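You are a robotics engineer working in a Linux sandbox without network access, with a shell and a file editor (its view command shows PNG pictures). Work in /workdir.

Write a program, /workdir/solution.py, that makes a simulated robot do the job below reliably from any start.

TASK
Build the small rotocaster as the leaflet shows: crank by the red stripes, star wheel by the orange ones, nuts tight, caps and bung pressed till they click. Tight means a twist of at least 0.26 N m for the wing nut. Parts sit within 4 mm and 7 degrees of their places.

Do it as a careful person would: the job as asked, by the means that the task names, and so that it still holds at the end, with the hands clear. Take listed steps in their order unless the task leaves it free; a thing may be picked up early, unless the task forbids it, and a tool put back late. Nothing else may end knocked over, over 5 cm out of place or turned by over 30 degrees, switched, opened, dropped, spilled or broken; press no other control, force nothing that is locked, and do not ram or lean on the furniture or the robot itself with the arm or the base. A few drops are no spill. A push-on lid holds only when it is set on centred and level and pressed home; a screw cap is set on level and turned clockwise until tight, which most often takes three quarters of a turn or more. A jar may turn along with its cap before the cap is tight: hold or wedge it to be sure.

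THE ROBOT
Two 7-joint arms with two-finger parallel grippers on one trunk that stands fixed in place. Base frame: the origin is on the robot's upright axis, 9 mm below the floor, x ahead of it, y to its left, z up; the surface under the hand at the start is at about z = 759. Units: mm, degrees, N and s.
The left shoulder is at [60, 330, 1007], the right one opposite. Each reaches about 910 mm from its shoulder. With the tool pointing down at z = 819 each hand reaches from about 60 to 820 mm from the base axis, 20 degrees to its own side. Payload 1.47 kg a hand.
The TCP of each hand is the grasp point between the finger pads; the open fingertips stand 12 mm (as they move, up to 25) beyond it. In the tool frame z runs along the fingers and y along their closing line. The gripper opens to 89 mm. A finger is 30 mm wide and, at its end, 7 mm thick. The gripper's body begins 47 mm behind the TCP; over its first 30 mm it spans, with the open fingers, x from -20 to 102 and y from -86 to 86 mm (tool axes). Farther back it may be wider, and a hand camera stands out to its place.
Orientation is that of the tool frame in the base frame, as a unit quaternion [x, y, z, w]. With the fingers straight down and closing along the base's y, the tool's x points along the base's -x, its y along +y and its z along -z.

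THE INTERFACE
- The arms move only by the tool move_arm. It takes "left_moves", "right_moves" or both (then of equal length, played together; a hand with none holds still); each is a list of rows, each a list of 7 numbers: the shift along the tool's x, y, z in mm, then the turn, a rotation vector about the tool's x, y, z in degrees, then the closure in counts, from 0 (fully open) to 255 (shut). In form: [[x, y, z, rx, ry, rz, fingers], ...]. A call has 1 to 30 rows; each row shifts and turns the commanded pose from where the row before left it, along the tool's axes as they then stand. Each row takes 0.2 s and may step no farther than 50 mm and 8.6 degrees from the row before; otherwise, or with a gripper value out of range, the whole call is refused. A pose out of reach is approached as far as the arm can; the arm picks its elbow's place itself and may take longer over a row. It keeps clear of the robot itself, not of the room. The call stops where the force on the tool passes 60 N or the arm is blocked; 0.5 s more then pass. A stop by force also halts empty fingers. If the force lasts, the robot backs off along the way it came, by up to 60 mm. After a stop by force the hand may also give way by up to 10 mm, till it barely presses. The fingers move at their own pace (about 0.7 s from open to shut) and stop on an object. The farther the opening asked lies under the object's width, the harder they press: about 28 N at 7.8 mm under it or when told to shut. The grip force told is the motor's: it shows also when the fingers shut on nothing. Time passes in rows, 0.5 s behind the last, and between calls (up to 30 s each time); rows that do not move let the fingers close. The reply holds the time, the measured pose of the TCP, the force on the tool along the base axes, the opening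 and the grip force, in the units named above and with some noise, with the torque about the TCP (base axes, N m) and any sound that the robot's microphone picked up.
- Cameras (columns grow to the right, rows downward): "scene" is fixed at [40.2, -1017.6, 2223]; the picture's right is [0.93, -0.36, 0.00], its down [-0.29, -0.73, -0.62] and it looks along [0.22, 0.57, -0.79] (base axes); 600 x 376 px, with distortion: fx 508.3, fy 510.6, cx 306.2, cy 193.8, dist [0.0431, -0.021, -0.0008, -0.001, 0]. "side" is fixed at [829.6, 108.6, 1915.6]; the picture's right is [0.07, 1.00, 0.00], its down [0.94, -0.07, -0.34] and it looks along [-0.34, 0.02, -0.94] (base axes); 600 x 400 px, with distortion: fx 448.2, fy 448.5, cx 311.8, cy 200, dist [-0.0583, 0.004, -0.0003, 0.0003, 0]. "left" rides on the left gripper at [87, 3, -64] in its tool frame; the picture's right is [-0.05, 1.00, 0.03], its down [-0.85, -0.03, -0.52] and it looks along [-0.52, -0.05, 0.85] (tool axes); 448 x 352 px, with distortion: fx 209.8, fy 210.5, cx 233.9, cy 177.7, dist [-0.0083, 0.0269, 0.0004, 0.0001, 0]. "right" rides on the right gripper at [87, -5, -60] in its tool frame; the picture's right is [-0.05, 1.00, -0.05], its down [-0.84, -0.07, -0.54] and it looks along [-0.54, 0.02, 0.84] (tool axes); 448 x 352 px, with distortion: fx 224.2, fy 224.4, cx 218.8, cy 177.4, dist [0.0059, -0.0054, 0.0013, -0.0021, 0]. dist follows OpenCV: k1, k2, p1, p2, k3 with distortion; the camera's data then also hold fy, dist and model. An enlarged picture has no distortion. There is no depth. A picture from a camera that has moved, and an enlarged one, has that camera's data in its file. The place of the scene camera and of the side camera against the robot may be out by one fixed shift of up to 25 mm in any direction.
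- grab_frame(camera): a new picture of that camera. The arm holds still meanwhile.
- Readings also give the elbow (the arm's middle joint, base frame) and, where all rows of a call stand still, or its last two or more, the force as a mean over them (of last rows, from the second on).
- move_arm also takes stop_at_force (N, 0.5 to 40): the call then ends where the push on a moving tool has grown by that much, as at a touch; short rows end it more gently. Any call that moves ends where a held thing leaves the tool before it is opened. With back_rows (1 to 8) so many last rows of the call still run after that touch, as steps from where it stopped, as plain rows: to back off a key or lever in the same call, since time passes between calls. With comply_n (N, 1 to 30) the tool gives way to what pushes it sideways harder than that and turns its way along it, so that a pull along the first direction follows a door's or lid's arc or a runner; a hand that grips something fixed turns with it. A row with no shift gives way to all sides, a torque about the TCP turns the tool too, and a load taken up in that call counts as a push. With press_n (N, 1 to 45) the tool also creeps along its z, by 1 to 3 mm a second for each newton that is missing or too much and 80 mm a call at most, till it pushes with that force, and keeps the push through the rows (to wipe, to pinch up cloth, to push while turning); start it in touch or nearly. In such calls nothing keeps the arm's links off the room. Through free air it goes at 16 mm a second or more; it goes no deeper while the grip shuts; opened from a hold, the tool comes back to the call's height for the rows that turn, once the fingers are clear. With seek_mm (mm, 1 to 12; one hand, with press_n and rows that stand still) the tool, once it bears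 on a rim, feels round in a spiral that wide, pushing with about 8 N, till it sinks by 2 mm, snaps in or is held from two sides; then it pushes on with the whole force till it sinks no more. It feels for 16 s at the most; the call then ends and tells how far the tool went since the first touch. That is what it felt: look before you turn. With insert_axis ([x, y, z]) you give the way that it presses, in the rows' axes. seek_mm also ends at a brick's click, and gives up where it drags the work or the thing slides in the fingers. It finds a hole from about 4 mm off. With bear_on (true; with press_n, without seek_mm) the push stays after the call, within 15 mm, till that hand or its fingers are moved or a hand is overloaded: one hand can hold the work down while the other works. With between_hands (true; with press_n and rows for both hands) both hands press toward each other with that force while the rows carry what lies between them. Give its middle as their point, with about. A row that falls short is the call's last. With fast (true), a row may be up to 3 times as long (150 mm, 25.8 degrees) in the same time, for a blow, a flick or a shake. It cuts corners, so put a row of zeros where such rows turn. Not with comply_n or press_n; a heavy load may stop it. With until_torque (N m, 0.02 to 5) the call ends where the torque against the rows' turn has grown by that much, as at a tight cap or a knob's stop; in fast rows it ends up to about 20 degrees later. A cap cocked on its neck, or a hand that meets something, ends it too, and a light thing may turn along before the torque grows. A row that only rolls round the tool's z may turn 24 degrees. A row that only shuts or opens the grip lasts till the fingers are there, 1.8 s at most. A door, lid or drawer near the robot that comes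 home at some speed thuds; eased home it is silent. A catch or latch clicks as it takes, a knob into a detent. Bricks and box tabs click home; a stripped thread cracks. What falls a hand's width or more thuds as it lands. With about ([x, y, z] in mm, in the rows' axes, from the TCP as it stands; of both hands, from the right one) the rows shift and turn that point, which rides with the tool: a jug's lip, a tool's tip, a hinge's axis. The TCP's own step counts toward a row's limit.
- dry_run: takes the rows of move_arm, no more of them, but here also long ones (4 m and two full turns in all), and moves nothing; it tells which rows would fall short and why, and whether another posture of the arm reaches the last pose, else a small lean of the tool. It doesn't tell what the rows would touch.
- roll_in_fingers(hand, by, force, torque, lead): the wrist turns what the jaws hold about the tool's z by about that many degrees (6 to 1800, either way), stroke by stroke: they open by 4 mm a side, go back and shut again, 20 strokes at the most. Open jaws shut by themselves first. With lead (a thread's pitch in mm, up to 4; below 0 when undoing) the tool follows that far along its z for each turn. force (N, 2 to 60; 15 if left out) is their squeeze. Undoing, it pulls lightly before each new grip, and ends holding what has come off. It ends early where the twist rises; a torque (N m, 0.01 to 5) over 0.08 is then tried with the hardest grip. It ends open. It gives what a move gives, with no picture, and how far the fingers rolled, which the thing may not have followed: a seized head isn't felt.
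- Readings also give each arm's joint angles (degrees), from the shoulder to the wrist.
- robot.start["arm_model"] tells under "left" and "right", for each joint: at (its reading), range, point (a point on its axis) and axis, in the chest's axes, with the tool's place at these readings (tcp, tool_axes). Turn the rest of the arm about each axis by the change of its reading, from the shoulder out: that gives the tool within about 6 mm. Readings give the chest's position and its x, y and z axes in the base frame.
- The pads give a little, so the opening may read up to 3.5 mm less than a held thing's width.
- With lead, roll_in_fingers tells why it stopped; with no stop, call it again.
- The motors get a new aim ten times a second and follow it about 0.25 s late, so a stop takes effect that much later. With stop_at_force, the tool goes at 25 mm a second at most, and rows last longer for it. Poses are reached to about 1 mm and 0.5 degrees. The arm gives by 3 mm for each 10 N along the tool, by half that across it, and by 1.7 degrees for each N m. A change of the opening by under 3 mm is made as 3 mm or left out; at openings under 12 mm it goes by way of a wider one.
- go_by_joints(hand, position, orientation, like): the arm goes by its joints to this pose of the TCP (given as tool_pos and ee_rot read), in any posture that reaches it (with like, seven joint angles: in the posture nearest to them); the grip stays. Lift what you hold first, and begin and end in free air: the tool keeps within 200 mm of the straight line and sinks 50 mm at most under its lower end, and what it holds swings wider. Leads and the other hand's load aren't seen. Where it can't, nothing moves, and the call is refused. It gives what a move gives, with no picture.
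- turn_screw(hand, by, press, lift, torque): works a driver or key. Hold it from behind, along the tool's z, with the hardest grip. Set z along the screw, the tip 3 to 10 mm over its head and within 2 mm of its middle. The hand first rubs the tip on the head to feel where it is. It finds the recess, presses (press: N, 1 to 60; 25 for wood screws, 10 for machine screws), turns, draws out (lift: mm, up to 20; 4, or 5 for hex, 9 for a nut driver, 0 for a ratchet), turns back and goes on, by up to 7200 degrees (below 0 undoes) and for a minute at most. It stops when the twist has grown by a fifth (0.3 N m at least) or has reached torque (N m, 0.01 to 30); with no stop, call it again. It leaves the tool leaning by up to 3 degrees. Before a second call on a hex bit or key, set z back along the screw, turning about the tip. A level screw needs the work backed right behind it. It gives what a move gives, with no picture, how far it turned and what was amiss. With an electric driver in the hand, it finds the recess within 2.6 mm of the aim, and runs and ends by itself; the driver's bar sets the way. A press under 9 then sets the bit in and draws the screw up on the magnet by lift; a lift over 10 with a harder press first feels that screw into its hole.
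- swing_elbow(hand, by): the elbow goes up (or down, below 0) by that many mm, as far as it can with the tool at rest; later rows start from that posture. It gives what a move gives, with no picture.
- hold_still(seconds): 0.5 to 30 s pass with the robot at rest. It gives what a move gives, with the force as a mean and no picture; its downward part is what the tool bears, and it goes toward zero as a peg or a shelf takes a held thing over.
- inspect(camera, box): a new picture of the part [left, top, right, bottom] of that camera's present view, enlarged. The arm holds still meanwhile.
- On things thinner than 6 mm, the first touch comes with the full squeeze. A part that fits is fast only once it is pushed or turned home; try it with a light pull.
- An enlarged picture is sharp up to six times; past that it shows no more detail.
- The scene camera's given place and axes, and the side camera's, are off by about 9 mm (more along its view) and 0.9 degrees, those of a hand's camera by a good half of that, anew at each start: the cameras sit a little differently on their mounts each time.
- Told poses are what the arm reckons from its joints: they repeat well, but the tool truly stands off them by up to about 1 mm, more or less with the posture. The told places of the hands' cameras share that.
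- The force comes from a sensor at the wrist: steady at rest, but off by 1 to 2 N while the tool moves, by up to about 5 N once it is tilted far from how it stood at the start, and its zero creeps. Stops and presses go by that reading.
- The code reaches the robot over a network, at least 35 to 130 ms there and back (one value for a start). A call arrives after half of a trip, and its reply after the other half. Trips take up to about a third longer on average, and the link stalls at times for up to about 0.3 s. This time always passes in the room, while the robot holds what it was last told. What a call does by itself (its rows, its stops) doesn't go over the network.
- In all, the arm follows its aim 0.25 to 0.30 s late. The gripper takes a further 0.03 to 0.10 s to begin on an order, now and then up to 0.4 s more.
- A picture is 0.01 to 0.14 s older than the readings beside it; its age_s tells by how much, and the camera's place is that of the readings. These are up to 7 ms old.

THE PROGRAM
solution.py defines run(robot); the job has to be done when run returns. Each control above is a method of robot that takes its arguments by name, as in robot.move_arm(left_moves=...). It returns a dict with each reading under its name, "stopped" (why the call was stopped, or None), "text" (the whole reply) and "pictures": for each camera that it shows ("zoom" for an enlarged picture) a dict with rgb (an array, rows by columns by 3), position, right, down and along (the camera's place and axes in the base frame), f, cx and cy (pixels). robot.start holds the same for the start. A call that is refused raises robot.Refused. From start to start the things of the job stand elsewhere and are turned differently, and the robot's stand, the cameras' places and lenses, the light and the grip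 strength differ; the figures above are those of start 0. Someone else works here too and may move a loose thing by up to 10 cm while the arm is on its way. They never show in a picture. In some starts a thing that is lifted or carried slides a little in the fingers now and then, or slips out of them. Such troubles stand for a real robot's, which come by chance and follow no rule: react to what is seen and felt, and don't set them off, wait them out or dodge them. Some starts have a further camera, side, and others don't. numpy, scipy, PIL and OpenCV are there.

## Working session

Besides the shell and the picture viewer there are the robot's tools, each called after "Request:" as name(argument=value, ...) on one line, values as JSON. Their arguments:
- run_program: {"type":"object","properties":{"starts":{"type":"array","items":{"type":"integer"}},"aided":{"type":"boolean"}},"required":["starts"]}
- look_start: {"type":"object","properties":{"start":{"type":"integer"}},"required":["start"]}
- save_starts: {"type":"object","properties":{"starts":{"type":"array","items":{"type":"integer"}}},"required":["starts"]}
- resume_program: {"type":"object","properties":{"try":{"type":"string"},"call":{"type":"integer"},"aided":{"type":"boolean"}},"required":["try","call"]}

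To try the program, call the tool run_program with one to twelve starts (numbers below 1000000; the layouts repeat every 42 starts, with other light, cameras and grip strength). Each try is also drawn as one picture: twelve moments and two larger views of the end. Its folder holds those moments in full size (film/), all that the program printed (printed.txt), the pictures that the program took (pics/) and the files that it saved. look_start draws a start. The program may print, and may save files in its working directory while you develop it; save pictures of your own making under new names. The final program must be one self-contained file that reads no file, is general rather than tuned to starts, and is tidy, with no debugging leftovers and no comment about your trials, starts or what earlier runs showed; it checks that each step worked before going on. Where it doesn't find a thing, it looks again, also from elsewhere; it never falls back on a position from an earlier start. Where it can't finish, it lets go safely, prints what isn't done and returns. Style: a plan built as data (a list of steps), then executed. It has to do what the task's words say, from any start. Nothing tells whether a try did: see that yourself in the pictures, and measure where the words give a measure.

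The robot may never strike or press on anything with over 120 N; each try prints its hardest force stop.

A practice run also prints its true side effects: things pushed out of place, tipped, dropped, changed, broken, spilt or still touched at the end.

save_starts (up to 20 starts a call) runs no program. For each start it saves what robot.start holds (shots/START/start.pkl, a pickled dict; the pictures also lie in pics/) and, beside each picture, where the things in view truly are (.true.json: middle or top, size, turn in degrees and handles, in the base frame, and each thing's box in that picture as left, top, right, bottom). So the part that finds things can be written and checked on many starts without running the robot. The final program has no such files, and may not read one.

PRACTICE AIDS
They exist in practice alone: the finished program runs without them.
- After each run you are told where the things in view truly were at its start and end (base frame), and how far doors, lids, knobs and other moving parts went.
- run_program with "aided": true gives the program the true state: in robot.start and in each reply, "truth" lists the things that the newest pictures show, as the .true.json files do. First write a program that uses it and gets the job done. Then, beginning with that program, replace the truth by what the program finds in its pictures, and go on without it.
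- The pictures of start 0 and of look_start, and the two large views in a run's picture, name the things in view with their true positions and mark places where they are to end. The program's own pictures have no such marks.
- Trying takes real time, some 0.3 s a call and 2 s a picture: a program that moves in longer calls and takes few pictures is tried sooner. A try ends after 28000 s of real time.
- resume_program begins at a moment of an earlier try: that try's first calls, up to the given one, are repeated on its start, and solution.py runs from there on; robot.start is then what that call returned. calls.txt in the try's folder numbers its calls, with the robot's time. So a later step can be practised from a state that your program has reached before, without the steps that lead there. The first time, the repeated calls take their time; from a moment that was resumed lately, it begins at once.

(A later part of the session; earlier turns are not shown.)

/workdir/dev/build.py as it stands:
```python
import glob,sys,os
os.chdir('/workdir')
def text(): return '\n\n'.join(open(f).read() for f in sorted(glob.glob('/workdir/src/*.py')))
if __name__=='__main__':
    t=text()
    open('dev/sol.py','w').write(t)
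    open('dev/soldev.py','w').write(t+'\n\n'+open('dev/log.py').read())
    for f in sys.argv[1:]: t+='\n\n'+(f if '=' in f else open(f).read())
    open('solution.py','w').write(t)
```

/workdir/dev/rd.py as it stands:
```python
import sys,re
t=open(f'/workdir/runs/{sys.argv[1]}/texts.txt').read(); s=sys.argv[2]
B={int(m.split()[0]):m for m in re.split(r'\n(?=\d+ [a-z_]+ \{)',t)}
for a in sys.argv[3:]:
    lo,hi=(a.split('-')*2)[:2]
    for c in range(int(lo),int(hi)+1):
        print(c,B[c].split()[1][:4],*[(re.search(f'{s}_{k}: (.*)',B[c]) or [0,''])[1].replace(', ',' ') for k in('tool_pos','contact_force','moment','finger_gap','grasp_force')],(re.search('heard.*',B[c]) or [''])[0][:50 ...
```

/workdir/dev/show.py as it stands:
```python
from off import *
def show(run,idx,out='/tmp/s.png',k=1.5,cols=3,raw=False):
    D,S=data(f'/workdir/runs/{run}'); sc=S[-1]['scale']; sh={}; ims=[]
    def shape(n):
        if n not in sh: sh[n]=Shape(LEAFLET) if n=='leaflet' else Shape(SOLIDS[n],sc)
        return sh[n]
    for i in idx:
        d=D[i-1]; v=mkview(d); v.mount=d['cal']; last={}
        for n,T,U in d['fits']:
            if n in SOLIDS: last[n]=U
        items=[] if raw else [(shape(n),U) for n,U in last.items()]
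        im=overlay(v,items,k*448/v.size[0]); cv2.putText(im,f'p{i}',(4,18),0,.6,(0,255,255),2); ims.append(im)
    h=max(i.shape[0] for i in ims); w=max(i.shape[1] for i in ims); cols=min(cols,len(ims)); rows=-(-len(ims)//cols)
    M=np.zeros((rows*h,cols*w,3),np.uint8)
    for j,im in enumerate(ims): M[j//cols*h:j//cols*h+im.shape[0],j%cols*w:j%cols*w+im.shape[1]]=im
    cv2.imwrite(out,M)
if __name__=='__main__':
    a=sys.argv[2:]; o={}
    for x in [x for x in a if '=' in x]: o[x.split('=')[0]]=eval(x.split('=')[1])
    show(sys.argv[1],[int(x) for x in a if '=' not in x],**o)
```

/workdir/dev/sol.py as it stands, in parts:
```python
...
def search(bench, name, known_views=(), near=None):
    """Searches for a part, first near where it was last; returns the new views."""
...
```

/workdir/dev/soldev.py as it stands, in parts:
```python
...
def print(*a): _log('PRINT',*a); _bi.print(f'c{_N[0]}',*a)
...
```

Request:
run_program(starts=[514,515,516,517,518,519,520,521,522,523])

```text
start 514: the program ran to its end; ended at 2971 s after 1887 calls; force stops 0; side effects: none; picture: runs/058_start514/film.png
truly, at the start (base frame, mm): caster base board middle [505.0, 72.0, 763.0], turned 27.0 degrees; upright middle [816.0, -308.0, 818.0], turned 163.0 degrees; frame rest middle [408.0, 518.0, 799.0], turned 165.0 degrees; upright middle [800.0, -363.0, 818.0], turned 163.0 degrees; frame rest middle [417.0, 410.0, 799.0], turned -9.0 degrees; striker peg middle [520.0, -610.0, 765.0], turned -28.0 degrees; outer frame middle [696.0, 442.0, 756.0], turned -57.0 degrees; inner frame middle [414.0, 264.0, 775.0], turned -60.0 degrees; star wheel middle [783.0, -418.0, 780.0], turned 73.0 degrees; crank middle [482.0, -437.0, 751.0], turned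 34.0 degrees; lower mould half middle [665.0, -563.0, 755.0], turned -7.0 degrees; upper mould half middle [469.0, -191.0, 753.0], turned -117.0 degrees; clamp batten middle [631.0, -101.0, 747.0], turned 21.0 degrees; black bearing cap middle [632.0, -187.0, 749.0], turned -119.0 degrees; black bearing cap middle [481.0, -306.0, 749.0], turned -103.0 degrees; blue bearing cap middle [583.0, -277.0, 749.0], turned -51.0 degrees
truly, at the end (base frame, mm): caster base board middle [505.0, 72.0, 763.0], turned 27.0 degrees; upright middle [395.0, 15.0, 819.0], turned -63.0 degrees; frame rest middle [535.0, 15.0, 808.0], turned -152.0 degrees; upright middle [615.0, 129.0, 819.0], turned -63.0 degrees; frame rest middle [475.0, 130.0, 808.0], turned -152.0 degrees; outer frame middle [516.0, 77.0, 878.0], turned 27.0 degrees; inner frame middle [511.0, 65.0, 897.0], turned 27.0 degrees; star wheel middle [550.0, -10.0, 881.0], turned 28.0 degrees; crank middle [662.0, 125.0, 880.0], turned 27.0 degrees; lower mould half middle [506.0, 73.0, 883.0], turned 27.0 degrees; upper mould half middle [506.0, 73.0, 901.0], turned -153.0 degrees; clamp batten middle [506.0, 73.0, 917.0], turned 27.0 degrees; black bearing cap middle [395.0, 15.0, 888.0], turned 117.0 degrees; black bearing cap middle [616.0, 130.0, 888.0], turned -63.0 degrees; blue bearing cap middle [473.0, 139.0, 888.0], turned 26.0 degrees; blue bearing cap middle [541.0, 7.0, 888.0], turned -153.0 degrees
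c106 orange-side rest: the rest has slipped out of the fingers
c268 plain-side rest: the rest won't go in
c417 plain-side rest: the rest won't go in
c1427 bung: the bung has slipped out of the fingers
c1526 bung: no bung lies so that it can be taken
c1570 bung: no bung lies so that it can be taken
c1620 bung: no bung lies so that it can be taken
c1664 bung: no bung lies so that it can be taken
c1708 bung: no bung lies so that it can be taken
c1752 bung: no bung lies so that it can be taken
c1796 bung: no bung lies so that it can be taken
c1840 bung: no bung lies so that it can be taken
c1884 bung: no bung lies so that it can be taken
c1887 Not done: bung, crank, star wheel
c1887 real 3443 cpu 271 pics 422

start 515: the program ran to its end; ended at 1814 s after 1130 calls; force stops 0; side effects: none; picture: runs/058_start515/film.png
truly, at the start (base frame, mm): caster base board middle [496.0, 43.0, 776.0], turned 168.0 degrees; upright middle [658.0, -297.0, 836.0], turned -157.0 degrees; frame rest middle [597.0, 473.0, 815.0], turned 131.0 degrees; upright middle [682.0, -355.0, 836.0], turned -157.0 degrees; frame rest middle [451.0, 535.0, 815.0], turned 109.0 degrees; striker peg middle [350.0, -419.0, 778.0], turned -48.0 degrees; outer frame middle [782.0, 416.0, 768.0], turned -124.0 degrees; inner frame middle [404.0, 327.0, 789.0], turned -42.0 degrees; star wheel middle [800.0, -409.0, 776.0], turned 164.0 degrees; crank middle [484.0, -509.0, 762.0], turned 15.0 degrees; lower mould half middle [570.0, -597.0, 767.0], turned 16.0 degrees; upper mould half middle [510.0, -154.0, 764.0], turned -25.0 degrees; clamp batten middle [311.0, -213.0, 758.0], turned -94.0 degrees; blue bearing cap middle [514.0, -350.0, 760.0], turned 83.0 degrees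; blue bearing cap middle [800.0, -539.0, 760.0], turned 84.0 degrees; black bearing cap middle [576.0, -404.0, 760.0], turned 6.0 degrees
truly, at the end (base frame, mm): caster base board middle [496.0, 43.0, 776.0], turned 168.0 degrees; upright middle [630.0, 15.0, 837.0], turned -102.0 degrees; frame rest middle [511.0, 113.0, 825.0], turned 168.0 degrees; upright middle [362.0, 70.0, 837.0], turned -102.0 degrees; frame rest middle [482.0, -27.0, 825.0], turned 169.0 degrees; outer frame middle [487.0, 45.0, 902.0], turned 168.0 degrees; inner frame middle [500.0, 53.0, 924.0], turned 168.0 degrees; star wheel middle [519.0, 144.0, 906.0], turned 168.0 degrees; crank middle [328.0, 106.0, 904.0], turned 168.0 degrees; lower mould half middle [498.0, 42.0, 908.0], turned 168.0 degrees; upper mould half middle [498.0, 42.0, 928.0], turned -12.0 degrees; clamp batten middle [497.0, 43.0, 945.0], turned -12.0 degrees; blue bearing cap middle [362.0, 70.0, 914.0], turned 78.0 degrees; blue bearing cap middle [630.0, 15.0, 914.0], turned 79.0 degrees; black bearing cap middle [481.0, -38.0, 914.0], turned 169.0 degrees; black bearing cap middle [514.0, 123.0, 914.0], turned 169.0 degrees
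c584 crank: the crank isn't where it was
c1130 The rotocaster is built.
c1130 real 2252 cpu 142 pics 188

start 516: the program ran to its end; ended at 1763 s after 1107 calls; force stops 0; side effects: none; picture: runs/058_start516/film.png
truly, at the start (base frame, mm): caster base board middle [543.0, -115.0, 763.0], turned 53.0 degrees; upright middle [699.0, -402.0, 821.0], turned 157.0 degrees; frame rest middle [363.0, 376.0, 801.0], turned 57.0 degrees; upright middle [675.0, -458.0, 821.0], turned 157.0 degrees; frame rest middle [527.0, 489.0, 801.0], turned 9.0 degrees; striker peg middle [286.0, -272.0, 765.0], turned 30.0 degrees; outer frame middle [862.0, 297.0, 755.0], turned -145.0 degrees; inner frame middle [557.0, 266.0, 776.0], turned -108.0 degrees; star wheel middle [730.0, -559.0, 763.0], turned -73.0 degrees; crank middle [315.0, -619.0, 750.0], turned 37.0 degrees; lower mould half middle [391.0, -570.0, 755.0], turned 46.0 degrees; upper mould half middle [461.0, -383.0, 752.0], turned 87.0 degrees; clamp batten middle [392.0, -375.0, 746.0], turned -83.0 degrees; black bearing cap middle [541.0, -406.0, 748.0], turned -92.0 degrees; black bearing cap middle [574.0, -432.0, 751.0], turned -107.0 degrees; blue bearing cap middle [484.0, -517.0, 748.0], turned -105.0 degrees
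truly, at the end (base frame, mm): caster base board middle [543.0, -115.0, 763.0], turned 53.0 degrees; upright middle [464.0, -220.0, 822.0], turned 143.0 degrees; frame rest middle [488.0, -74.0, 810.0], turned 53.0 degrees; upright middle [622.0, -9.0, 822.0], turned 143.0 degrees; frame rest middle [598.0, -156.0, 810.0], turned -127.0 degrees; striker peg middle [556.0, -97.0, 772.0], turned -80.0 degrees; outer frame middle [548.0, -107.0, 885.0], turned 53.0 degrees; inner frame middle [551.0, -122.0, 905.0], turned 53.0 degrees; star wheel middle [622.0, -175.0, 888.0], turned -127.0 degrees; crank middle [667.0, 6.0, 887.0], turned 53.0 degrees; lower mould half middle [543.0, -115.0, 890.0], turned -127.0 degrees; upper mould half middle [543.0, -116.0, 910.0], turned 53.0 degrees; clamp batten middle [543.0, -116.0, 926.0], turned 53.0 degrees; black bearing cap middle [464.0, -220.0, 896.0], turned 144.0 degrees; black bearing cap middle [622.0, -9.0, 896.0], turned -37.0 degrees; blue bearing cap middle [479.0, -68.0, 896.0], turned 53.0 degrees
c1094 The rotocaster is built.
c1094 real 2382 cpu 102 pics 173

start 517: the program ran to its end; ended at 1755 s after 1102 calls; force stops 0; side effects: none; picture: runs/058_start517/film.png
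truly, at the start (base frame, mm): caster base board middle [621.0, 60.0, 769.0], turned 95.0 degrees; upright middle [762.0, -288.0, 829.0], turned -7.0 degrees; frame rest middle [500.0, 333.0, 808.0], turned -151.0 degrees; upright middle [754.0, -349.0, 829.0], turned 173.0 degrees; frame rest middle [352.0, 511.0, 808.0], turned -26.0 degrees; striker peg middle [374.0, -531.0, 771.0], turned -136.0 degrees; outer frame middle [794.0, 411.0, 761.0], turned 31.0 degrees; inner frame middle [358.0, 325.0, 783.0], turned -179.0 degrees; star wheel middle [602.0, -386.0, 769.0], turned -32.0 degrees; crank middle [479.0, -431.0, 756.0], turned -162.0 degrees; lower mould half middle [388.0, -397.0, 761.0], turned 93.0 degrees; upper mould half middle [541.0, -530.0, 758.0], turned 70.0 degrees; clamp batten middle [389.0, -130.0, 752.0], turned 41.0 degrees; black bearing cap middle [633.0, -471.0, 754.0], turned 77.0 degrees; black bearing cap middle [466.0, -257.0, 754.0], turned -50.0 degrees; blue bearing cap middle [559.0, -422.0, 757.0], turned -91.0 degrees
truly, at the end (base frame, mm): caster base board middle [621.0, 60.0, 769.0], turned 95.0 degrees; upright middle [633.0, -75.0, 830.0], turned 5.0 degrees; frame rest middle [692.0, 66.0, 818.0], turned 95.0 degrees; upright middle [609.0, 194.0, 830.0], turned -175.0 degrees; frame rest middle [551.0, 54.0, 818.0], turned -85.0 degrees; striker peg middle [619.0, 83.0, 779.0], turned 6.0 degrees; outer frame middle [620.0, 70.0, 894.0], turned 95.0 degrees; inner frame middle [631.0, 60.0, 915.0], turned 95.0 degrees; star wheel middle [723.0, 69.0, 898.0], turned 95.0 degrees; crank middle [633.0, 237.0, 896.0], turned 95.0 degrees; lower mould half middle [621.0, 60.0, 899.0], turned -85.0 degrees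; upper mould half middle [620.0, 60.0, 920.0], turned -84.0 degrees; clamp batten middle [619.0, 60.0, 936.0], turned 95.0 degrees; black bearing cap middle [633.0, -75.0, 906.0], turned -174.0 degrees; black bearing cap middle [609.0, 194.0, 906.0], turned 6.0 degrees; blue bearing cap middle [702.0, 66.0, 906.0], turned -85.0 degrees
c1102 The rotocaster is built.
c1102 real 2362 cpu 125 pics 174

start 518: the program ran to its end; ended at 1980 s after 1272 calls; force stops 1, the hardest at 88 N; side effects: none; picture: runs/058_start518/film.png
truly, at the start (base frame, mm): caster base board middle [545.0, -109.0, 768.0], turned -85.0 degrees; upright middle [720.0, -404.0, 824.0], turned 168.0 degrees; frame rest middle [473.0, 396.0, 805.0], turned -35.0 degrees; upright middle [707.0, -461.0, 824.0], turned 168.0 degrees; frame rest middle [593.0, 290.0, 805.0], turned 75.0 degrees; striker peg middle [333.0, -370.0, 770.0], turned -2.0 degrees; outer frame middle [816.0, 367.0, 760.0], turned 65.0 degrees; inner frame middle [398.0, 235.0, 781.0], turned 179.0 degrees; star wheel middle [598.0, -478.0, 768.0], turned -19.0 degrees; crank middle [440.0, -686.0, 755.0], turned -42.0 degrees; lower mould half middle [326.0, -225.0, 760.0], turned 145.0 degrees; upper mould half middle [386.0, -524.0, 757.0], turned -73.0 degrees; clamp batten middle [436.0, -394.0, 752.0], turned 165.0 degrees; black bearing cap middle [299.0, -411.0, 753.0], turned 118.0 degrees; black bearing cap middle [496.0, -463.0, 753.0], turned -41.0 degrees; blue bearing cap middle [619.0, -401.0, 753.0], turned 130.0 degrees
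truly, at the end (base frame, mm): caster base board middle [545.0, -109.0, 768.0], turned -85.0 degrees; upright middle [534.0, 19.0, 825.0], turned 5.0 degrees; frame rest middle [479.0, -114.0, 814.0], turned 95.0 degrees; upright middle [556.0, -236.0, 825.0], turned -175.0 degrees; frame rest middle [613.0, -103.0, 814.0], turned 95.0 degrees; striker peg middle [548.0, -131.0, 777.0], turned -125.0 degrees; outer frame middle [547.0, -117.0, 886.0], turned -85.0 degrees; inner frame middle [537.0, -108.0, 906.0], turned -85.0 degrees; star wheel middle [450.0, -115.0, 890.0], turned 95.0 degrees; crank middle [534.0, -276.0, 888.0], turned -85.0 degrees; lower mould half middle [547.0, -107.0, 891.0], turned -85.0 degrees; upper mould half middle [548.0, -107.0, 911.0], turned 95.0 degrees; clamp batten middle [547.0, -107.0, 926.0], turned -85.0 degrees; black bearing cap middle [556.0, -236.0, 897.0], turned -178.0 degrees; black bearing cap middle [534.0, 19.0, 897.0], turned 5.0 degrees; blue bearing cap middle [469.0, -114.0, 897.0], turned 95.0 degrees
c337 plain-side upright: the upright won't go in
c1272 The rotocaster is built.
c1272 real 2630 cpu 134 pics 195

start 519: the program ran to its end; ended at 2266 s after 1422 calls; force stops 0; side effects: none; picture: runs/058_start519/film.png
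truly, at the start (base frame, mm): caster base board middle [539.0, -41.0, 778.0], turned -173.0 degrees; upright middle [704.0, -262.0, 839.0], turned -168.0 degrees; frame rest middle [352.0, 432.0, 818.0], turned -16.0 degrees; upright middle [717.0, -325.0, 839.0], turned -168.0 degrees; frame rest middle [453.0, 538.0, 818.0], turned -142.0 degrees; striker peg middle [455.0, -192.0, 780.0], turned 136.0 degrees; outer frame middle [780.0, 340.0, 770.0], turned 11.0 degrees; inner frame middle [357.0, 255.0, 792.0], turned -72.0 degrees; star wheel middle [641.0, -391.0, 778.0], turned 0.0 degrees; crank middle [451.0, -584.0, 765.0], turned -90.0 degrees; lower mould half middle [691.0, -581.0, 769.0], turned 73.0 degrees; upper mould half middle [464.0, -392.0, 767.0], turned -54.0 degrees; clamp batten middle [325.0, -134.0, 760.0], turned 96.0 degrees; black bearing cap middle [329.0, -360.0, 763.0], turned -141.0 degrees; black bearing cap middle [551.0, -224.0, 763.0], turned -120.0 degrees; blue bearing cap middle [467.0, -306.0, 763.0], turned -176.0 degrees
truly, at the end (base frame, mm): caster base board middle [548.0, -41.0, 778.0], turned -173.0 degrees; upright middle [412.0, -58.0, 840.0], turned 97.0 degrees; frame rest middle [540.0, 31.0, 827.0], turned -173.0 degrees; upright middle [685.0, -24.0, 840.0], turned 97.0 degrees; frame rest middle [557.0, -113.0, 827.0], turned 7.0 degrees; striker peg middle [525.0, -43.0, 787.0], turned -120.0 degrees; outer frame middle [538.0, -42.0, 905.0], turned -173.0 degrees; inner frame middle [548.0, -30.0, 927.0], turned -173.0 degrees; star wheel middle [536.0, 64.0, 909.0], turned -173.0 degrees; crank middle [367.0, -34.0, 907.0], turned -173.0 degrees; lower mould half middle [549.0, -41.0, 911.0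], turned -173.0 degrees; upper mould half middle [549.0, -41.0, 932.0], turned 7.0 degrees; clamp batten middle [549.0, -41.0, 948.0], turned -174.0 degrees; black bearing cap middle [685.0, -24.0, 917.0], turned 97.0 degrees; black bearing cap middle [412.0, -58.0, 917.0], turned 96.0 degrees; blue bearing cap middle [559.0, -122.0, 917.0], turned -173.0 degrees
c109 orange-side rest: the rest has slipped out of the fingers
c363 plain-side upright: the upright won't go in
c804 crank: the crank isn't where it was
c1097 second wing nut: the wing nut has slipped out of the fingers
c1119 second wing nut: the fingers missed the wing nut
c1417 The rotocaster is built.
c1417 real 2862 cpu 237 pics 228

start 520: the program ran to its end; ended at 1648 s after 1054 calls; force stops 0; side effects: none; picture: runs/058_start520/film.png
truly, at the start (base frame, mm): caster base board middle [494.0, 109.0, 772.0], turned -2.0 degrees; upright middle [698.0, -180.0, 831.0], turned -169.0 degrees; frame rest middle [277.0, 487.0, 811.0], turned 45.0 degrees; upright middle [710.0, -241.0, 831.0], turned -169.0 degrees; frame rest middle [353.0, 622.0, 811.0], turned -88.0 degrees; striker peg middle [713.0, -436.0, 774.0], turned -109.0 degrees; outer frame middle [635.0, 527.0, 764.0], turned -96.0 degrees; inner frame middle [391.0, 361.0, 785.0], turned -85.0 degrees; star wheel middle [629.0, -412.0, 772.0], turned -118.0 degrees; crank middle [444.0, -233.0, 759.0], turned 163.0 degrees; lower mould half middle [501.0, -455.0, 763.0], turned -145.0 degrees; upper mould half middle [563.0, -131.0, 761.0], turned -132.0 degrees; clamp batten middle [412.0, -319.0, 754.0], turned 172.0 degrees; black bearing cap middle [601.0, -388.0, 760.0], turned 100.0 degrees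; black bearing cap middle [530.0, -278.0, 760.0], turned -120.0 degrees; blue bearing cap middle [380.0, -257.0, 756.0], turned 152.0 degrees
truly, at the end (base frame, mm): caster base board middle [495.0, 109.0, 772.0], turned -2.0 degrees; upright middle [360.0, 114.0, 832.0], turned -92.0 degrees; frame rest middle [498.0, 180.0, 820.0], turned -2.0 degrees; upright middle [630.0, 104.0, 832.0], turned -92.0 degrees; frame rest middle [492.0, 39.0, 820.0], turned -2.0 degrees; striker peg middle [517.0, 108.0, 781.0], turned -106.0 degrees; outer frame middle [507.0, 108.0, 896.0], turned -2.0 degrees; inner frame middle [495.0, 97.0, 918.0], turned -2.0 degrees; star wheel middle [492.0, 4.0, 900.0], turned -2.0 degrees; crank middle [671.0, 75.0, 898.0], turned -2.0 degrees; lower mould half middle [495.0, 108.0, 902.0], turned 178.0 degrees; upper mould half middle [495.0, 108.0, 922.0], turned -2.0 degrees; clamp batten middle [495.0, 108.0, 939.0], turned -2.0 degrees; black bearing cap middle [360.0, 114.0, 908.0], turned 88.0 degrees; black bearing cap middle [630.0, 104.0, 908.0], turned -92.0 degrees; blue bearing cap middle [493.0, 28.0, 908.0], turned 178.0 degrees
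c1054 The rotocaster is built.
c1054 real 2336 cpu 84 pics 168

start 521: the program ran to its end; ended at 1797 s after 1137 calls; force stops 0; side effects: none; picture: runs/058_start521/film.png
truly, at the start (base frame, mm): caster base board middle [603.0, -72.0, 773.0], turned -5.0 degrees; upright middle [742.0, -258.0, 830.0], turned -167.0 degrees; frame rest middle [486.0, 505.0, 810.0], turned -100.0 degrees; upright middle [755.0, -316.0, 830.0], turned -167.0 degrees; frame rest middle [314.0, 436.0, 810.0], turned 60.0 degrees; striker peg middle [490.0, -666.0, 775.0], turned -164.0 degrees; outer frame middle [663.0, 307.0, 766.0], turned -85.0 degrees; inner frame middle [446.0, 275.0, 786.0], turned -178.0 degrees; star wheel middle [700.0, -487.0, 773.0], turned -82.0 degrees; crank middle [378.0, -624.0, 761.0], turned 38.0 degrees; lower mould half middle [516.0, -573.0, 765.0], turned -63.0 degrees; upper mould half middle [539.0, -408.0, 763.0], turned -153.0 degrees; clamp batten middle [360.0, -55.0, 757.0], turned -139.0 degrees; blue bearing cap middle [639.0, -469.0, 759.0], turned -70.0 degrees; blue bearing cap middle [603.0, -268.0, 759.0], turned 150.0 degrees; black bearing cap middle [650.0, -549.0, 759.0], turned -37.0 degrees
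truly, at the end (base frame, mm): caster base board middle [603.0, -72.0, 773.0], turned -5.0 degrees; upright middle [475.0, -62.0, 831.0], turned 85.0 degrees; frame rest middle [597.0, -139.0, 819.0], turned -5.0 degrees; upright middle [731.0, -83.0, 831.0], turned -95.0 degrees; frame rest middle [609.0, -5.0, 819.0], turned 175.0 degrees; striker peg middle [624.0, -74.0, 782.0], turned -165.0 degrees; outer frame middle [615.0, -73.0, 892.0], turned -5.0 degrees; inner frame middle [603.0, -83.0, 912.0], turned -5.0 degrees; star wheel middle [596.0, -170.0, 895.0], turned -5.0 degrees; crank middle [769.0, -112.0, 894.0], turned -5.0 degrees; lower mould half middle [604.0, -72.0, 897.0], turned -5.0 degrees; upper mould half middle [604.0, -72.0, 916.0], turned -5.0 degrees; clamp batten middle [603.0, -73.0, 932.0], turned 175.0 degrees; blue bearing cap middle [731.0, -83.0, 903.0], turned 87.0 degrees; blue bearing cap middle [475.0, -62.0, 903.0], turned 84.0 degrees; black bearing cap middle [598.0, -149.0, 903.0], turned 174.0 degrees
c395 plain-side upright's cap: the fingers missed the blue cap
c1137 The rotocaster is built.
c1137 real 2395 cpu 123 pics 183

start 522: the program ran to its end; ended at 1702 s after 1100 calls; force stops 1, the hardest at 60 N; side effects: none; picture: runs/058_start522/film.png
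truly, at the start (base frame, mm): caster base board middle [534.0, -38.0, 773.0], turned -91.0 degrees; upright middle [746.0, -306.0, 835.0], turned 176.0 degrees; frame rest middle [367.0, 429.0, 814.0], turned -60.0 degrees; upright middle [741.0, -371.0, 835.0], turned 176.0 degrees; frame rest middle [512.0, 434.0, 814.0], turned -149.0 degrees; striker peg middle [292.0, -554.0, 775.0], turned -42.0 degrees; outer frame middle [724.0, 431.0, 765.0], turned 147.0 degrees; inner frame middle [439.0, 269.0, 787.0], turned 4.0 degrees; star wheel middle [601.0, -427.0, 773.0], turned 126.0 degrees; crank middle [387.0, -657.0, 759.0], turned 96.0 degrees; lower mould half middle [385.0, -518.0, 764.0], turned -66.0 degrees; upper mould half middle [440.0, -397.0, 761.0], turned -150.0 degrees; clamp batten middle [298.0, -190.0, 755.0], turned 127.0 degrees; blue bearing cap middle [602.0, -345.0, 757.0], turned 16.0 degrees; blue bearing cap middle [288.0, -319.0, 757.0], turned -132.0 degrees; black bearing cap middle [599.0, -280.0, 760.0], turned -70.0 degrees
truly, at the end (base frame, mm): caster base board middle [534.0, -38.0, 773.0], turned -91.0 degrees; upright middle [532.0, -178.0, 836.0], turned 179.0 degrees; frame rest middle [608.0, -38.0, 823.0], turned 89.0 degrees; upright middle [535.0, 103.0, 836.0], turned 179.0 degrees; frame rest middle [461.0, -37.0, 823.0], turned -91.0 degrees; striker peg middle [534.0, -62.0, 782.0], turned -133.0 degrees; outer frame middle [534.0, -47.0, 903.0], turned -91.0 degrees; inner frame middle [524.0, -36.0, 925.0], turned -91.0 degrees; star wheel middle [429.0, -35.0, 906.0], turned -91.0 degrees; crank middle [503.0, -219.0, 905.0], turned -91.0 degrees; lower mould half middle [536.0, -36.0, 908.0],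 turned 89.0 degrees; upper mould half middle [536.0, -37.0, 929.0], turned 89.0 degrees; clamp batten middle [536.0, -37.0, 947.0], turned -90.0 degrees; blue bearing cap middle [532.0, -178.0, 915.0], turned 178.0 degrees; blue bearing cap middle [535.0, 103.0, 915.0], turned -1.0 degrees; black bearing cap middle [450.0, -35.0, 915.0], turned -90.0 degrees
c1100 The rotocaster is built.
c1100 real 2225 cpu 105 pics 172

start 523: the program ran to its end; ended at 1983 s after 1260 calls; force stops 0; side effects: none; picture: runs/058_start523/film.png
truly, at the start (base frame, mm): caster base board middle [490.0, 44.0, 768.0], turned -82.0 degrees; upright middle [684.0, -152.0, 826.0], turned 178.0 degrees; frame rest middle [370.0, 548.0, 806.0], turned 116.0 degrees; upright middle [682.0, -213.0, 826.0], turned 178.0 degrees; frame rest middle [707.0, 296.0, 806.0], turned -137.0 degrees; striker peg middle [671.0, -495.0, 770.0], turned -104.0 degrees; outer frame middle [807.0, 475.0, 760.0], turned 139.0 degrees; inner frame middle [350.0, 377.0, 781.0], turned 76.0 degrees; star wheel middle [597.0, -311.0, 768.0], turned -134.0 degrees; crank middle [348.0, -471.0, 755.0], turned -52.0 degrees; lower mould half middle [575.0, -489.0, 760.0], turned -102.0 degrees; upper mould half middle [324.0, 40.0, 757.0], turned -61.0 degrees; clamp batten middle [339.0, -280.0, 751.0], turned -67.0 degrees; blue bearing cap middle [325.0, -142.0, 753.0], turned -88.0 degrees; blue bearing cap middle [494.0, -431.0, 753.0], turned -133.0 degrees; black bearing cap middle [335.0, -38.0, 753.0], turned 61.0 degrees
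truly, at the end (base frame, mm): caster base board middle [491.0, 44.0, 768.0], turned -82.0 degrees; upright middle [510.0, -86.0, 827.0], turned -172.0 degrees; frame rest middle [559.0, 54.0, 815.0], turned -82.0 degrees; upright middle [472.0, 174.0, 827.0], turned 8.0 degrees; frame rest middle [423.0, 35.0, 815.0], turned 98.0 degrees; striker peg middle [494.0, 22.0, 777.0], turned 144.0 degrees; outer frame middle [492.0, 35.0, 890.0], turned -82.0 degrees; inner frame middle [481.0, 44.0, 910.0], turned -82.0 degrees; star wheel middle [392.0, 32.0, 893.0], turned -82.0 degrees; crank middle [488.0, -129.0, 892.0], turned -82.0 degrees; lower mould half middle [492.0, 46.0, 895.0], turned 98.0 degrees; upper mould half middle [492.0, 45.0, 915.0], turned 99.0 degrees; clamp batten middle [492.0, 45.0, 931.0], turned 99.0 degrees; blue bearing cap middle [472.0, 174.0, 901.0], turned 9.0 degrees; blue bearing cap middle [510.0, -86.0, 901.0], turned -172.0 degrees; black bearing cap middle [569.0, 57.0, 901.0], turned 98.0 degrees
c405 red-side upright's cap: the blue cap didn't click
c1260 The rotocaster is built.
c1260 real 2605 cpu 123 pics 192
```

```bash
cd /workdir; python3 dev/build.py; md5sum solution.py; cat dev/lg.sh; dev/lg.sh 058_start514 1405 1572 | cut -c1-190 | grep -v "go_b" | head -50; echo; grep -nE "force" runs/058_start518/log.txt | grep -vE "stop_at_force" | cut -c1-260 | head; grep -nE "passed|over 60|60 N" runs/058_start518/texts.txt runs/058_start522/texts.txt | cut -c1-260 | head
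```

```text
dae02811ddc409a843ecc6fa854d2dfc  solution.py
#!/bin/bash
# lg.sh run from to   (labels, or call numbers)
f=/workdir/runs/$1/log.txt
if [[ $2 =~ ^[0-9]+$ ]]; then awk -v a=$2 -v b=${3:-99999} '{c=substr($2,2)+0; if(c>=a&&c<=b)print}' $f; else awk "/STATE $2/,/STATE ${3:-zzz}/" $f; fi | sed -E "s/stop_at_force/saf/; s/stopped in row ([0-9]+) \((left|right) hand\): the force on the tool changed[^[{]*/TOUCH /; s/ +/ /g; s/'//g; s/\[ /[/g; s/ \]/]/g; s/^\[[0-9]+s /[/; s/move //; s/ -> / /; s/(go_b .).*/\1/; s/press_n: ([0-9]+)[.0-9]*/p\1/; s/([ [-])0\./\1./g" | cut -c1-200
[c1405 p209] sight inner frame [-.7 -.2 .] [. . .1] sup .82
[c1406 p210] WINGS .03
[c1407 p211] host inner frame [-.4 .7 .2] [. . .1] sup .9
[c1407 p211] CHECK 1 True [-. -.6 .4 .2 -.1 .]
[c1411 p211] r {p3} [549.6 94.8 956.3] F [-.8 -1.4 3.4] M [. -.09 .51] g 3.4
[c1411 p211] TWIST 4.5 1.2 {} False h .41 yaw -107.99 .5 3.4
[c1411 p211] TWIST 0 8 {} False h .41 yaw -107.99 .5 3.4
[c1416 p212] host inner frame [-.5 -. .1] [. . .1] sup .9
[c1416 p212] CHECK 1 True [-. -.5 .6 .2 -.2 .]
[c1416 p212] == STATE bung
[c1416 p212] take bung right 2.36 [7, 7] w 17.13 [765. -471. 779.]
[c1418 p213] sight bung [3.2 .1 .4] [-.8 . 6.1] sup .96
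[c1427 p213] PRINT bung: the bung has slipped out of the fingers
[c1429 p213] (state)
[c1435 p216] cand bung True (0.18, [553, 59, 770]) (0.18, [575, 58, 770]) (0.18, [570, 54, 787]) (0.17, [552, 57, 770])
[c1441 p219] examine bung .22 [561.3 66.7 771.3] [-.87 .48 .11]
[c1463 p229] cand bung True (0.2, [554, 59, 770]) (0.19, [575, 58, 770]) (0.19, [552, 58, 770]) (0.17, [580, 55, 770])
[c1484 p239] cand bung True (0.19, [554, 59, 770]) (0.18, [571, 55, 767]) (0.17, [574, 59, 770]) (0.15, [576, 60, 770])
[c1484 p239] cand bung True (0.0, [766, -472, 768])
[c1505 p249] cand bung True (0.1, [554, 58, 770]) (0.1, [567, 52, 787]) (0.08, [571, 55, 767]) (0.08, [554, 74, 770])
[c1526 p259] cand bung True (0.1, [574, 56, 770]) (0.1, [554, 60, 770]) (0.09, [556, 71, 770]) (0.06, [559, 46, 770])
[c1526 p259] PRINT bung: no bung lies so that it can be taken
[c1528 p259] (state)
[c1528 p259] cand bung True (0.0, [766, -472, 768])
[c1549 p269] cand bung True (0.1, [577, 56, 770]) (0.1, [554, 58, 770]) (0.09, [577, 53, 767]) (0.08, [555, 72, 770])
[c1570 p279] cand bung True (0.1, [554, 58, 770]) (0.1, [576, 59, 770]) (0.1, [576, 57, 770]) (0.08, [556, 72, 770])
[c1570 p279] PRINT bung: no bung lies so that it can be taken
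[c1572 p279] (state)
[c1572 p279] cand bung True (0.0, [766, -472, 768])

728:[2598s c1250 p188]    move r {'press_n': 45.0} -> stopped in row 6 (right hand): the force on the tool passed its limit at 88 N (the readings are from after the {'heard': 'snap'} [ 549.  -108.9  971.4] F [-2.   0.1  3.5] M [-0.06  0.02 -0.05] g 0.0
runs/058_start518/texts.txt:23265:stopped in row 6 (right hand): the force on the tool passed its limit at 88 N (the readings are from after the stop); the commanded pose is now the measured one
runs/058_start522/texts.txt:20013:stops so far: 1, the hardest at 60 N
runs/058_start522/texts.txt:20014:stopped in row 5 (right hand): the force on the tool passed its limit at 60 N (the readings are from after the stop); the commanded pose is now the measured one
runs/058_start522/texts.txt:20038:stops so far: 1, the hardest at 60 N
runs/058_start522/texts.txt:20060:stops so far: 1, the hardest at 60 N
runs/058_start522/texts.txt:20082:stops so far: 1, the hardest at 60 N
runs/058_start522/texts.txt:20104:stops so far: 1, the hardest at 60 N
runs/058_start522/texts.txt:20126:stops so far: 1, the hardest at 60 N
runs/058_start522/texts.txt:20152:stops so far: 1, the hardest at 60 N
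runs/058_start522/texts.txt:20173:stops so far: 1, the hardest at 60 N
```

```bash
cd /workdir; dev/lg.sh 058_start518 1232 1253 | cut -c1-220; dev/lg.sh 058_start522 1060 1085 | grep -E "\{p" | cut -c1-220; python3 dev/rd.py 058_start514 right 1418-1429; grep -E "heard" runs/058_start514/texts.txt | tail -3;  awk '/^1427 /,/^1428 /' runs/058_start514/texts.txt | cut -c1-260 | head -30; cd dev; python3 show.py 058_start514 213 214 215 216 217 218 k=1 cols=3 raw=True
```

```text
[c1233 p187] hand bung [.1 .1 -.] [-. . -.] sup .91
[c1233 p187] host upper mould [-. .1 -.2] [. -.1 -.1] sup .88
[c1233 p187] (state)
[c1239 p188] host upper mould [-.3 -.4 -.6] [.1 -. -.] sup .94
[c1239 p188] CHECK 1 True [-.2 .6 6.8 .2 2.2 -.]
[c1245 p188] r {saf: 4} TOUCH [548.5 -108. 977.9] F [-.2 . 1.9] M [-.04 -.06 -.04] g .0
[c1246 p188] r {p12} [548.8 -108.1 976.5] F [-1.1 -1.1 11.8] M [-.03 . -.03] g .0
[c1247 p188] r {p20} [549.3 -108. 976.2] F [-3.8 -2.2 20.4] M [-.08 .09 -.04] g .0
[c1248 p188] r {p28} [549.7 -107.9 976.2] F [-4.9 -2.2 29.] M [-.13 .14 -.03] g .0
[c1249 p188] r {p36} [549.7 -108. 976.1] F [-5.8 -3. 37.1] M [-.1 .18 -.02] g .0
[c1250 p188] r {p45} stopped in row 6 (right hand): the force on the tool passed its limit at 88 N (the readings are from after the {heard: snap} [549. -108.9 971.4] F [-2. .1 3.5] M [-.06 .02 -.05] g
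[c1251 p188] r {p1} [549. -109. 971.4] F [-.6 .3 .9] M [-.06 -.07 -.04] g .0
[c1060 p163] r {p1} [537.2 -36.2 989.7] F [.2 -.1 1.8] M [.02 .01 -.01] g 18.7
[c1075 p165] r {p12} [537.2 -35.3 1000.1] F [-.7 -.6 12.2] M [-.06 .1 .] g .0
[c1076 p165] r {p20} [537.5 -34.8 1000.] F [-4.3 -1.9 21.6] M [-.09 .19 -.02] g .0
[c1077 p165] r {p28} [536.7 -33.9 997.5] F [-4.6 -.2 28.6] M [-.14 .34 -.03] g .0
[c1078 p165] r {p36} stopped in row 5 (right hand): the force on the tool passed its limit at 60 N (the readings are from after the {heard: snap} [536.9 -34.5 994.4] F [-.2 -1.1 2.6] M [.02 .11 .] g .
[c1079 p165] r {p1} [537. -34.1 994.4] F [.2 .2 1.1] M [-.02 .01 .] g .0
1418 insp      
1419 move [764.6 -471.1 826.5] [-1.2 -0.5 -0.4] [0.07 -0.18 0.03] 37.2 0.0 
1420 move [764.5 -470.0 827.9] [-0.7 -0.7 -0.1] [0.09 -0.12 0.02] 37.2 0.1 
1421 move [764.9 -470.2 828.5] [-0.8 -0.7 -0.5] [0.08 -0.13 0.02] 37.2 0.0 
1422 move [764.9 -470.3 828.6] [-0.8 -0.8 -0.4] [0.11 -0.13 0.03] 37.2 0.0 
1423 move [764.8 -470.4 806.0] [-0.8 -0.6 -0.3] [0.07 -0.13 0.03] 37.2 0.1 
1424 move [764.8 -470.4 805.9] [-0.6 -0.8 -0.4] [0.11 -0.1 0.02] 17.1 28.2 
1425 move [764.5 -470.6 836.1] [-0.9 -0.5 -0.5] [0.04 -0.15 0.03] 17.1 28.4 
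1426 move [764.4 -470.8 861.2] [-0.6 -0.9 -0.3] [0.11 -0.11 0.03] 17.1 28.2 
1427 go_b [611.6 -9.5 1005.7] [-4.6 6.8 4.8] [-0.61 -0.42 -0.1] 0.0 22.3 heard: thud
1428 move [621.5 -25.9 1018.5] [-0.5 -0.7 -0.3] [0.09 -0.08 0.01] 0.0 22.5 
1429 move [621.2 -26.0 1053.5] [-0.5 -0.5 -0.4] [0.07 -0.09 0.01] 0.0 22.9 
heard: snap
heard: snap
heard: thud
1427 go_by_joints {'hand': 'right', 'position': [504.2663577562677, 72.41095640220364, 1035.074266545828], 'like': [43.142102241700925, 18.319758100710008, -0.27831952423411366, 84.06416117545142, -2.048383718516123, 70.39506662342393, 16.243169334433958], 'or
 clock: 2146.8
left_tool_pos: [276.8, 682.0, 1120.8]
left_ee_rot: [0.878, 0.478, 0.0, -0.002]
left_contact_force: [0.8, 0.6, 1.2]
left_moment: [0.01, 0.23, 0.02]
left_finger_gap: 60.4
left_grasp_force: 0.1
left_joint angles: [-53.7, -11.9, -3.6, 104.2, -1.1, 87.5, -0.1]
left_elbow: [51.9, 325.0, 1305.0]
right_tool_pos: [611.6, -9.5, 1005.7]
right_ee_rot: [0.995, 0.078, 0.068, -0.014]
right_contact_force: [-4.6, 6.8, 4.8]
right_moment: [-0.61, -0.42, -0.1]
right_finger_gap: 0.0
right_grasp_force: 22.3
right_joint angles: [30.5, 26.8, 0.2, 76.9, -2.2, 68.6, 22.4]
right_elbow: [214.0, -238.9, 1245.0]
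chest position: [-1.5, 1.4, 1006.9]
chest axes: [[1.0, 0.0002, 0.0013], [-0.0002, 1.0, -0.0014], [-0.0013, 0.0014, 1.0]]
heard: thud
stopped (right hand): the held thing left the tool; the commanded pose is now the measured one
1428 move_arm {} 
```

View /tmp/s.png

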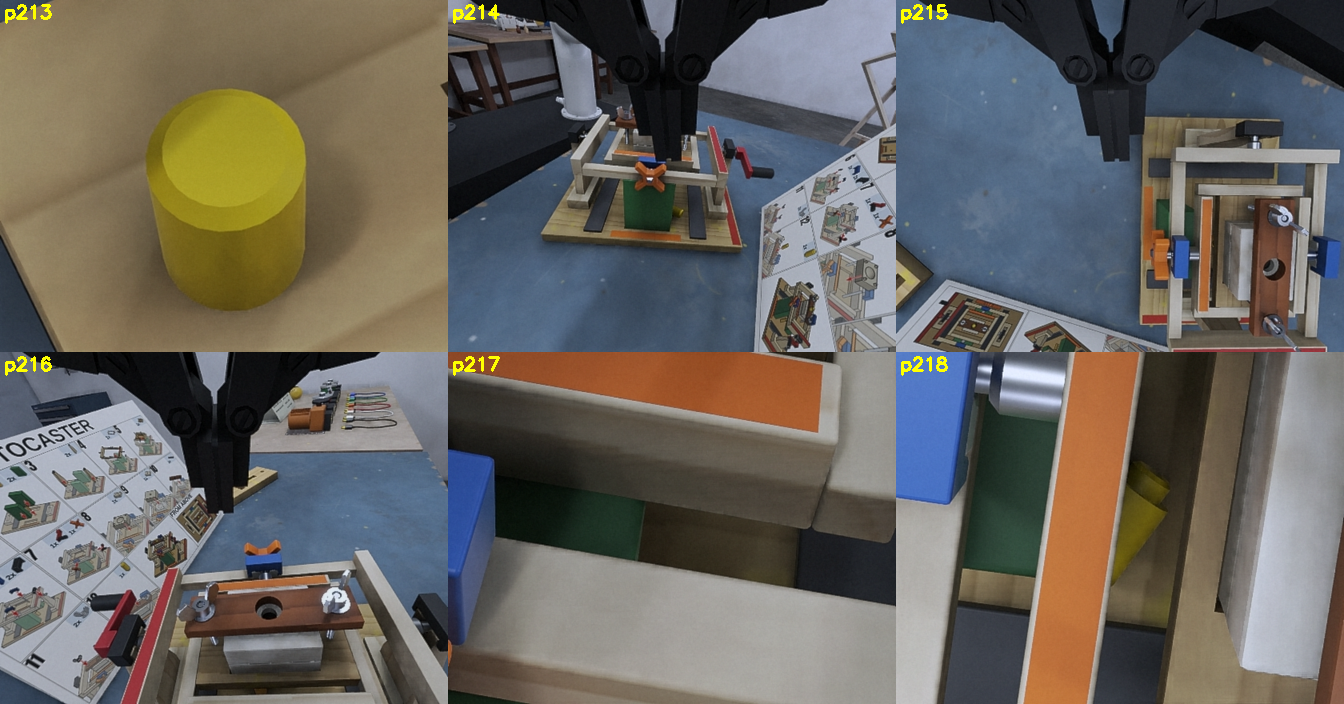

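View /workdir/runs/058_start514/film.png

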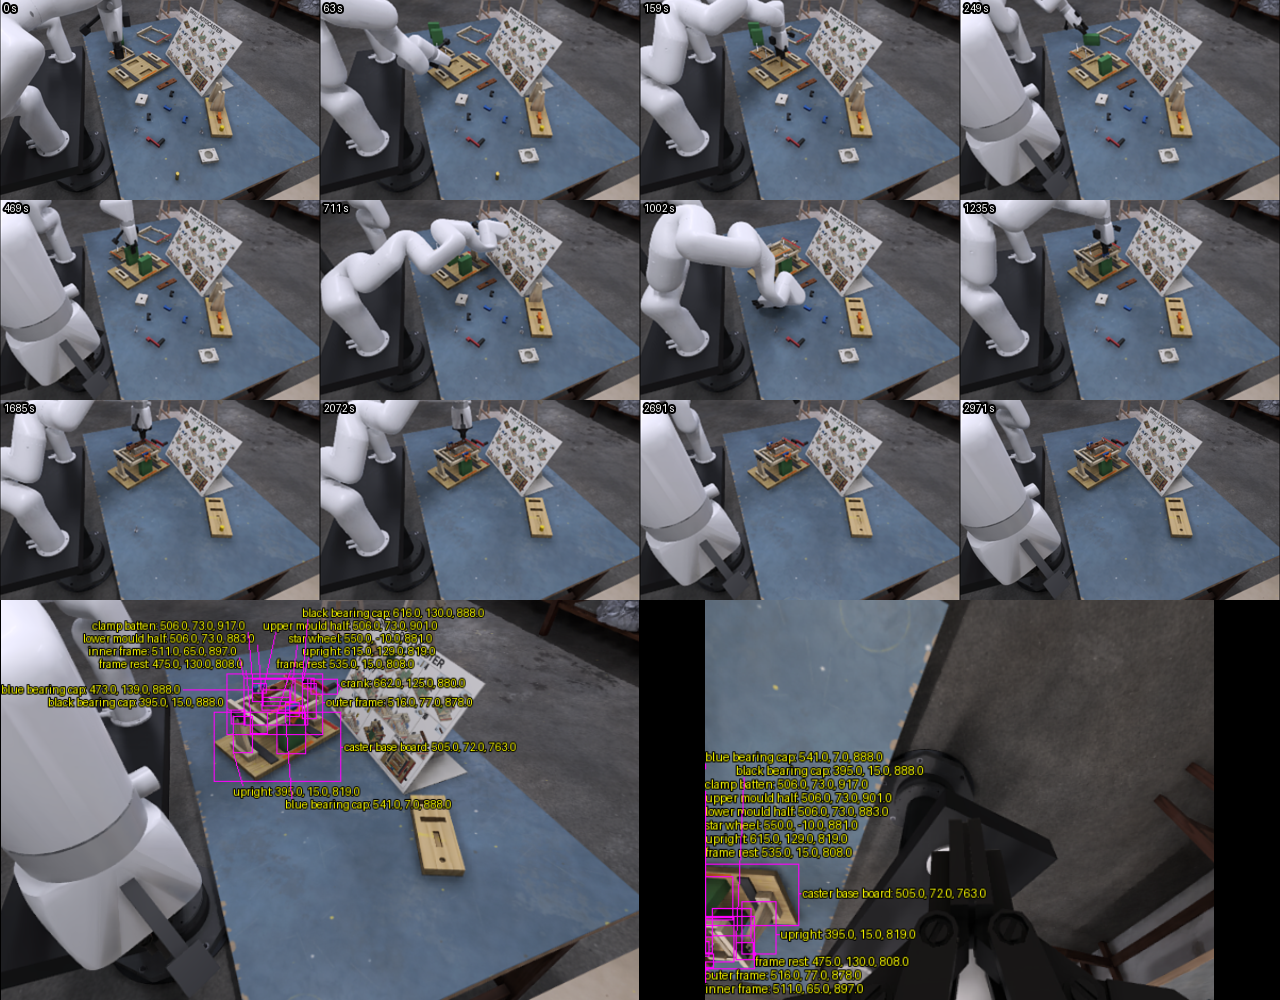

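```bash
cd /workdir; cat > dev/sn.py <<'E'
import glob,re,collections
rows=[]
for f in sorted(glob.glob('/workdir/runs/0[3-9]*/log.txt')):
    lab='';prev=None
    for l in open(f):
        m=re.search(r'== STATE (.*)',l)
        if m: lab=m.group(1)
        if 'press_n' in l:
            p=re.search(r"press_n': (?:np.float64\()?([\d.]+)",l); v=re.findall(r'\[([-\d. ]+)\]',l)
            try: z=float(v[-3].split()[2]); F=[float(x) for x in v[-2].split()]
            except: continue
            st=re.search(r'limit at (\d+)',l)
            if ('snap' in l or st) and prev:
                rows.append((lab[-4:],float(p.group(1)),int(st.group(1)) if st else 0,round(prev[0]-z,1),prev[1],f.split('/')[3]))
            prev=(z,F)
for k in ('bung',' cap'):
    R=[r for r in rows if r[0]==k]; print(k,len(R))
    g=collections.defaultdict(list)
    for r in R: g[int(r[1]/4+.5)*4].append(r)
    for p in sorted(g): print('  press',p,len(g[p]),'stops',sorted((r[2],r[3]) for r in g[p] if r[2]),'drops',sorted(r[3] for r in g[p] if not r[2])[::max(1,len(g[p])//8)])
print([r for r in rows if r[2]>66])
E
python3 dev/sn.py; sed -n '/    def press/,/    def room_to_roll/p' src/d_arm.py
```

```text
bung 106
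  press 12 2 stops [] drops [-8.0, -7.6]
  press 20 21 stops [(60, 4.2)] drops [2.5, 3.0, 3.1, 3.1, 3.2, 3.3, 3.5, 3.5, 3.8, 5.4]
  press 28 14 stops [] drops [2.0, 2.6, 2.8, 3.6, 3.6, 4.8, 5.3, 5.3, 5.3, 5.4, 5.5, 5.5, 5.6, 5.7]
  press 32 1 stops [(60, 5.0)] drops []
  press 36 24 stops [(60, 1.6), (60, 2.8), (60, 3.1), (60, 4.5), (60, 4.6), (60, 4.8), (60, 4.9), (60, 5.2)] drops [2.9, 3.5, 5.3, 5.4, 5.7, 5.9]
  press 44 44 stops [(60, 0.9), (60, 2.3), (60, 2.4), (60, 2.7), (60, 2.7), (60, 4.8), (60, 4.9), (60, 5.0), (60, 5.3), (61, 5.1), (62, 4.7), (62, 5.3), (63, 4.9), (64, 5.0), (65, 4.7), (66, 4.6), (71, 5.5), (78, 4.7), (88, 4.7)] drops [2.2, 4.8, 5.3, 5.4, 5.5]
 cap 478
  press 0 6 stops [] drops [-0.9, -0.9, -0.4, -0.4, 0.2, 0.4]
  press 4 11 stops [] drops [-17.5, -7.8, -0.8, 1.1, 4.9, 7.9, 14.5, 14.9, 18.5, 20.5, 21.4]
  press 8 9 stops [] drops [-11.9, -6.9, -3.9, -3.5, 2.6, 4.1, 21.0, 32.3, 33.7]
  press 12 75 stops [] drops [-32.2, -27.5, -26.4, -21.1, -19.3, -17.8, -16.4, -13.9, -12.1]
  press 20 168 stops [] drops [0.1, 0.8, 0.9, 1.0, 1.0, 1.1, 1.1, 1.2]
  press 28 104 stops [] drops [0.4, 0.8, 0.9, 0.9, 1.0, 1.1, 1.1, 1.2]
  press 36 67 stops [(60, 0.5)] drops [0.4, 0.8, 0.8, 0.9, 0.9, 1.0, 1.1, 1.1, 1.3]
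  press 44 38 stops [] drops [0.0, 0.2, 0.5, 0.6, 0.7, 0.8, 0.9, 1.0, 1.0, 1.2]
[('bung', 45.0, 71, 5.5, [-3.9, -4.1, 45.4], '040_start67'), ('bung', 44.6, 78, 4.7, [-7.1, -5.2, 44.4], '046_start176'), ('bung', 45.0, 88, 4.7, [-5.8, -3.0, 37.1], '058_start518')]
    def press(self, way, force, path=(), rest=5, **options):
        """Pushes along `way` with this force, all along the path; returns why it was stopped, if it was."""
        rows = self.rows(path, 3) + [[0] * 6] * rest
        stopped = self.send(rows, press_n=float(np.clip(force - self.idle_force @ way, 1, MOST_PRESS)),
                            insert_axis=(way @ self.aim[:3, :3]).tolist(), **options)
        aim = path[-1] if path else self.aim
        self.aim = self.tool if stopped else shifted(aim, way * (((self.tool - aim)[:3, 3] - GIVE * self.force) @ way))
        self.doubt = 9.0
        if force > MOST_PRESS and not stopped:
            self.move(shifted(self.aim, way * (force - MOST_PRESS) * 0.3), stride=0.5)
        return stopped

    def yielded(self, way):
        """The commanded pose, moved so as to take most of the sideways strain off the hand."""
        return shifted(self.aim, 0.25 * (self.force - way * (self.force @ way)))

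    def ease(self, way):
        """Stops pushing."""
        self.press(way, 1, rest=4 + int(np.linalg.norm(self.force) / 6))
        self.move(self.tool, stride=3)

    def room_to_roll(self, sense):
```

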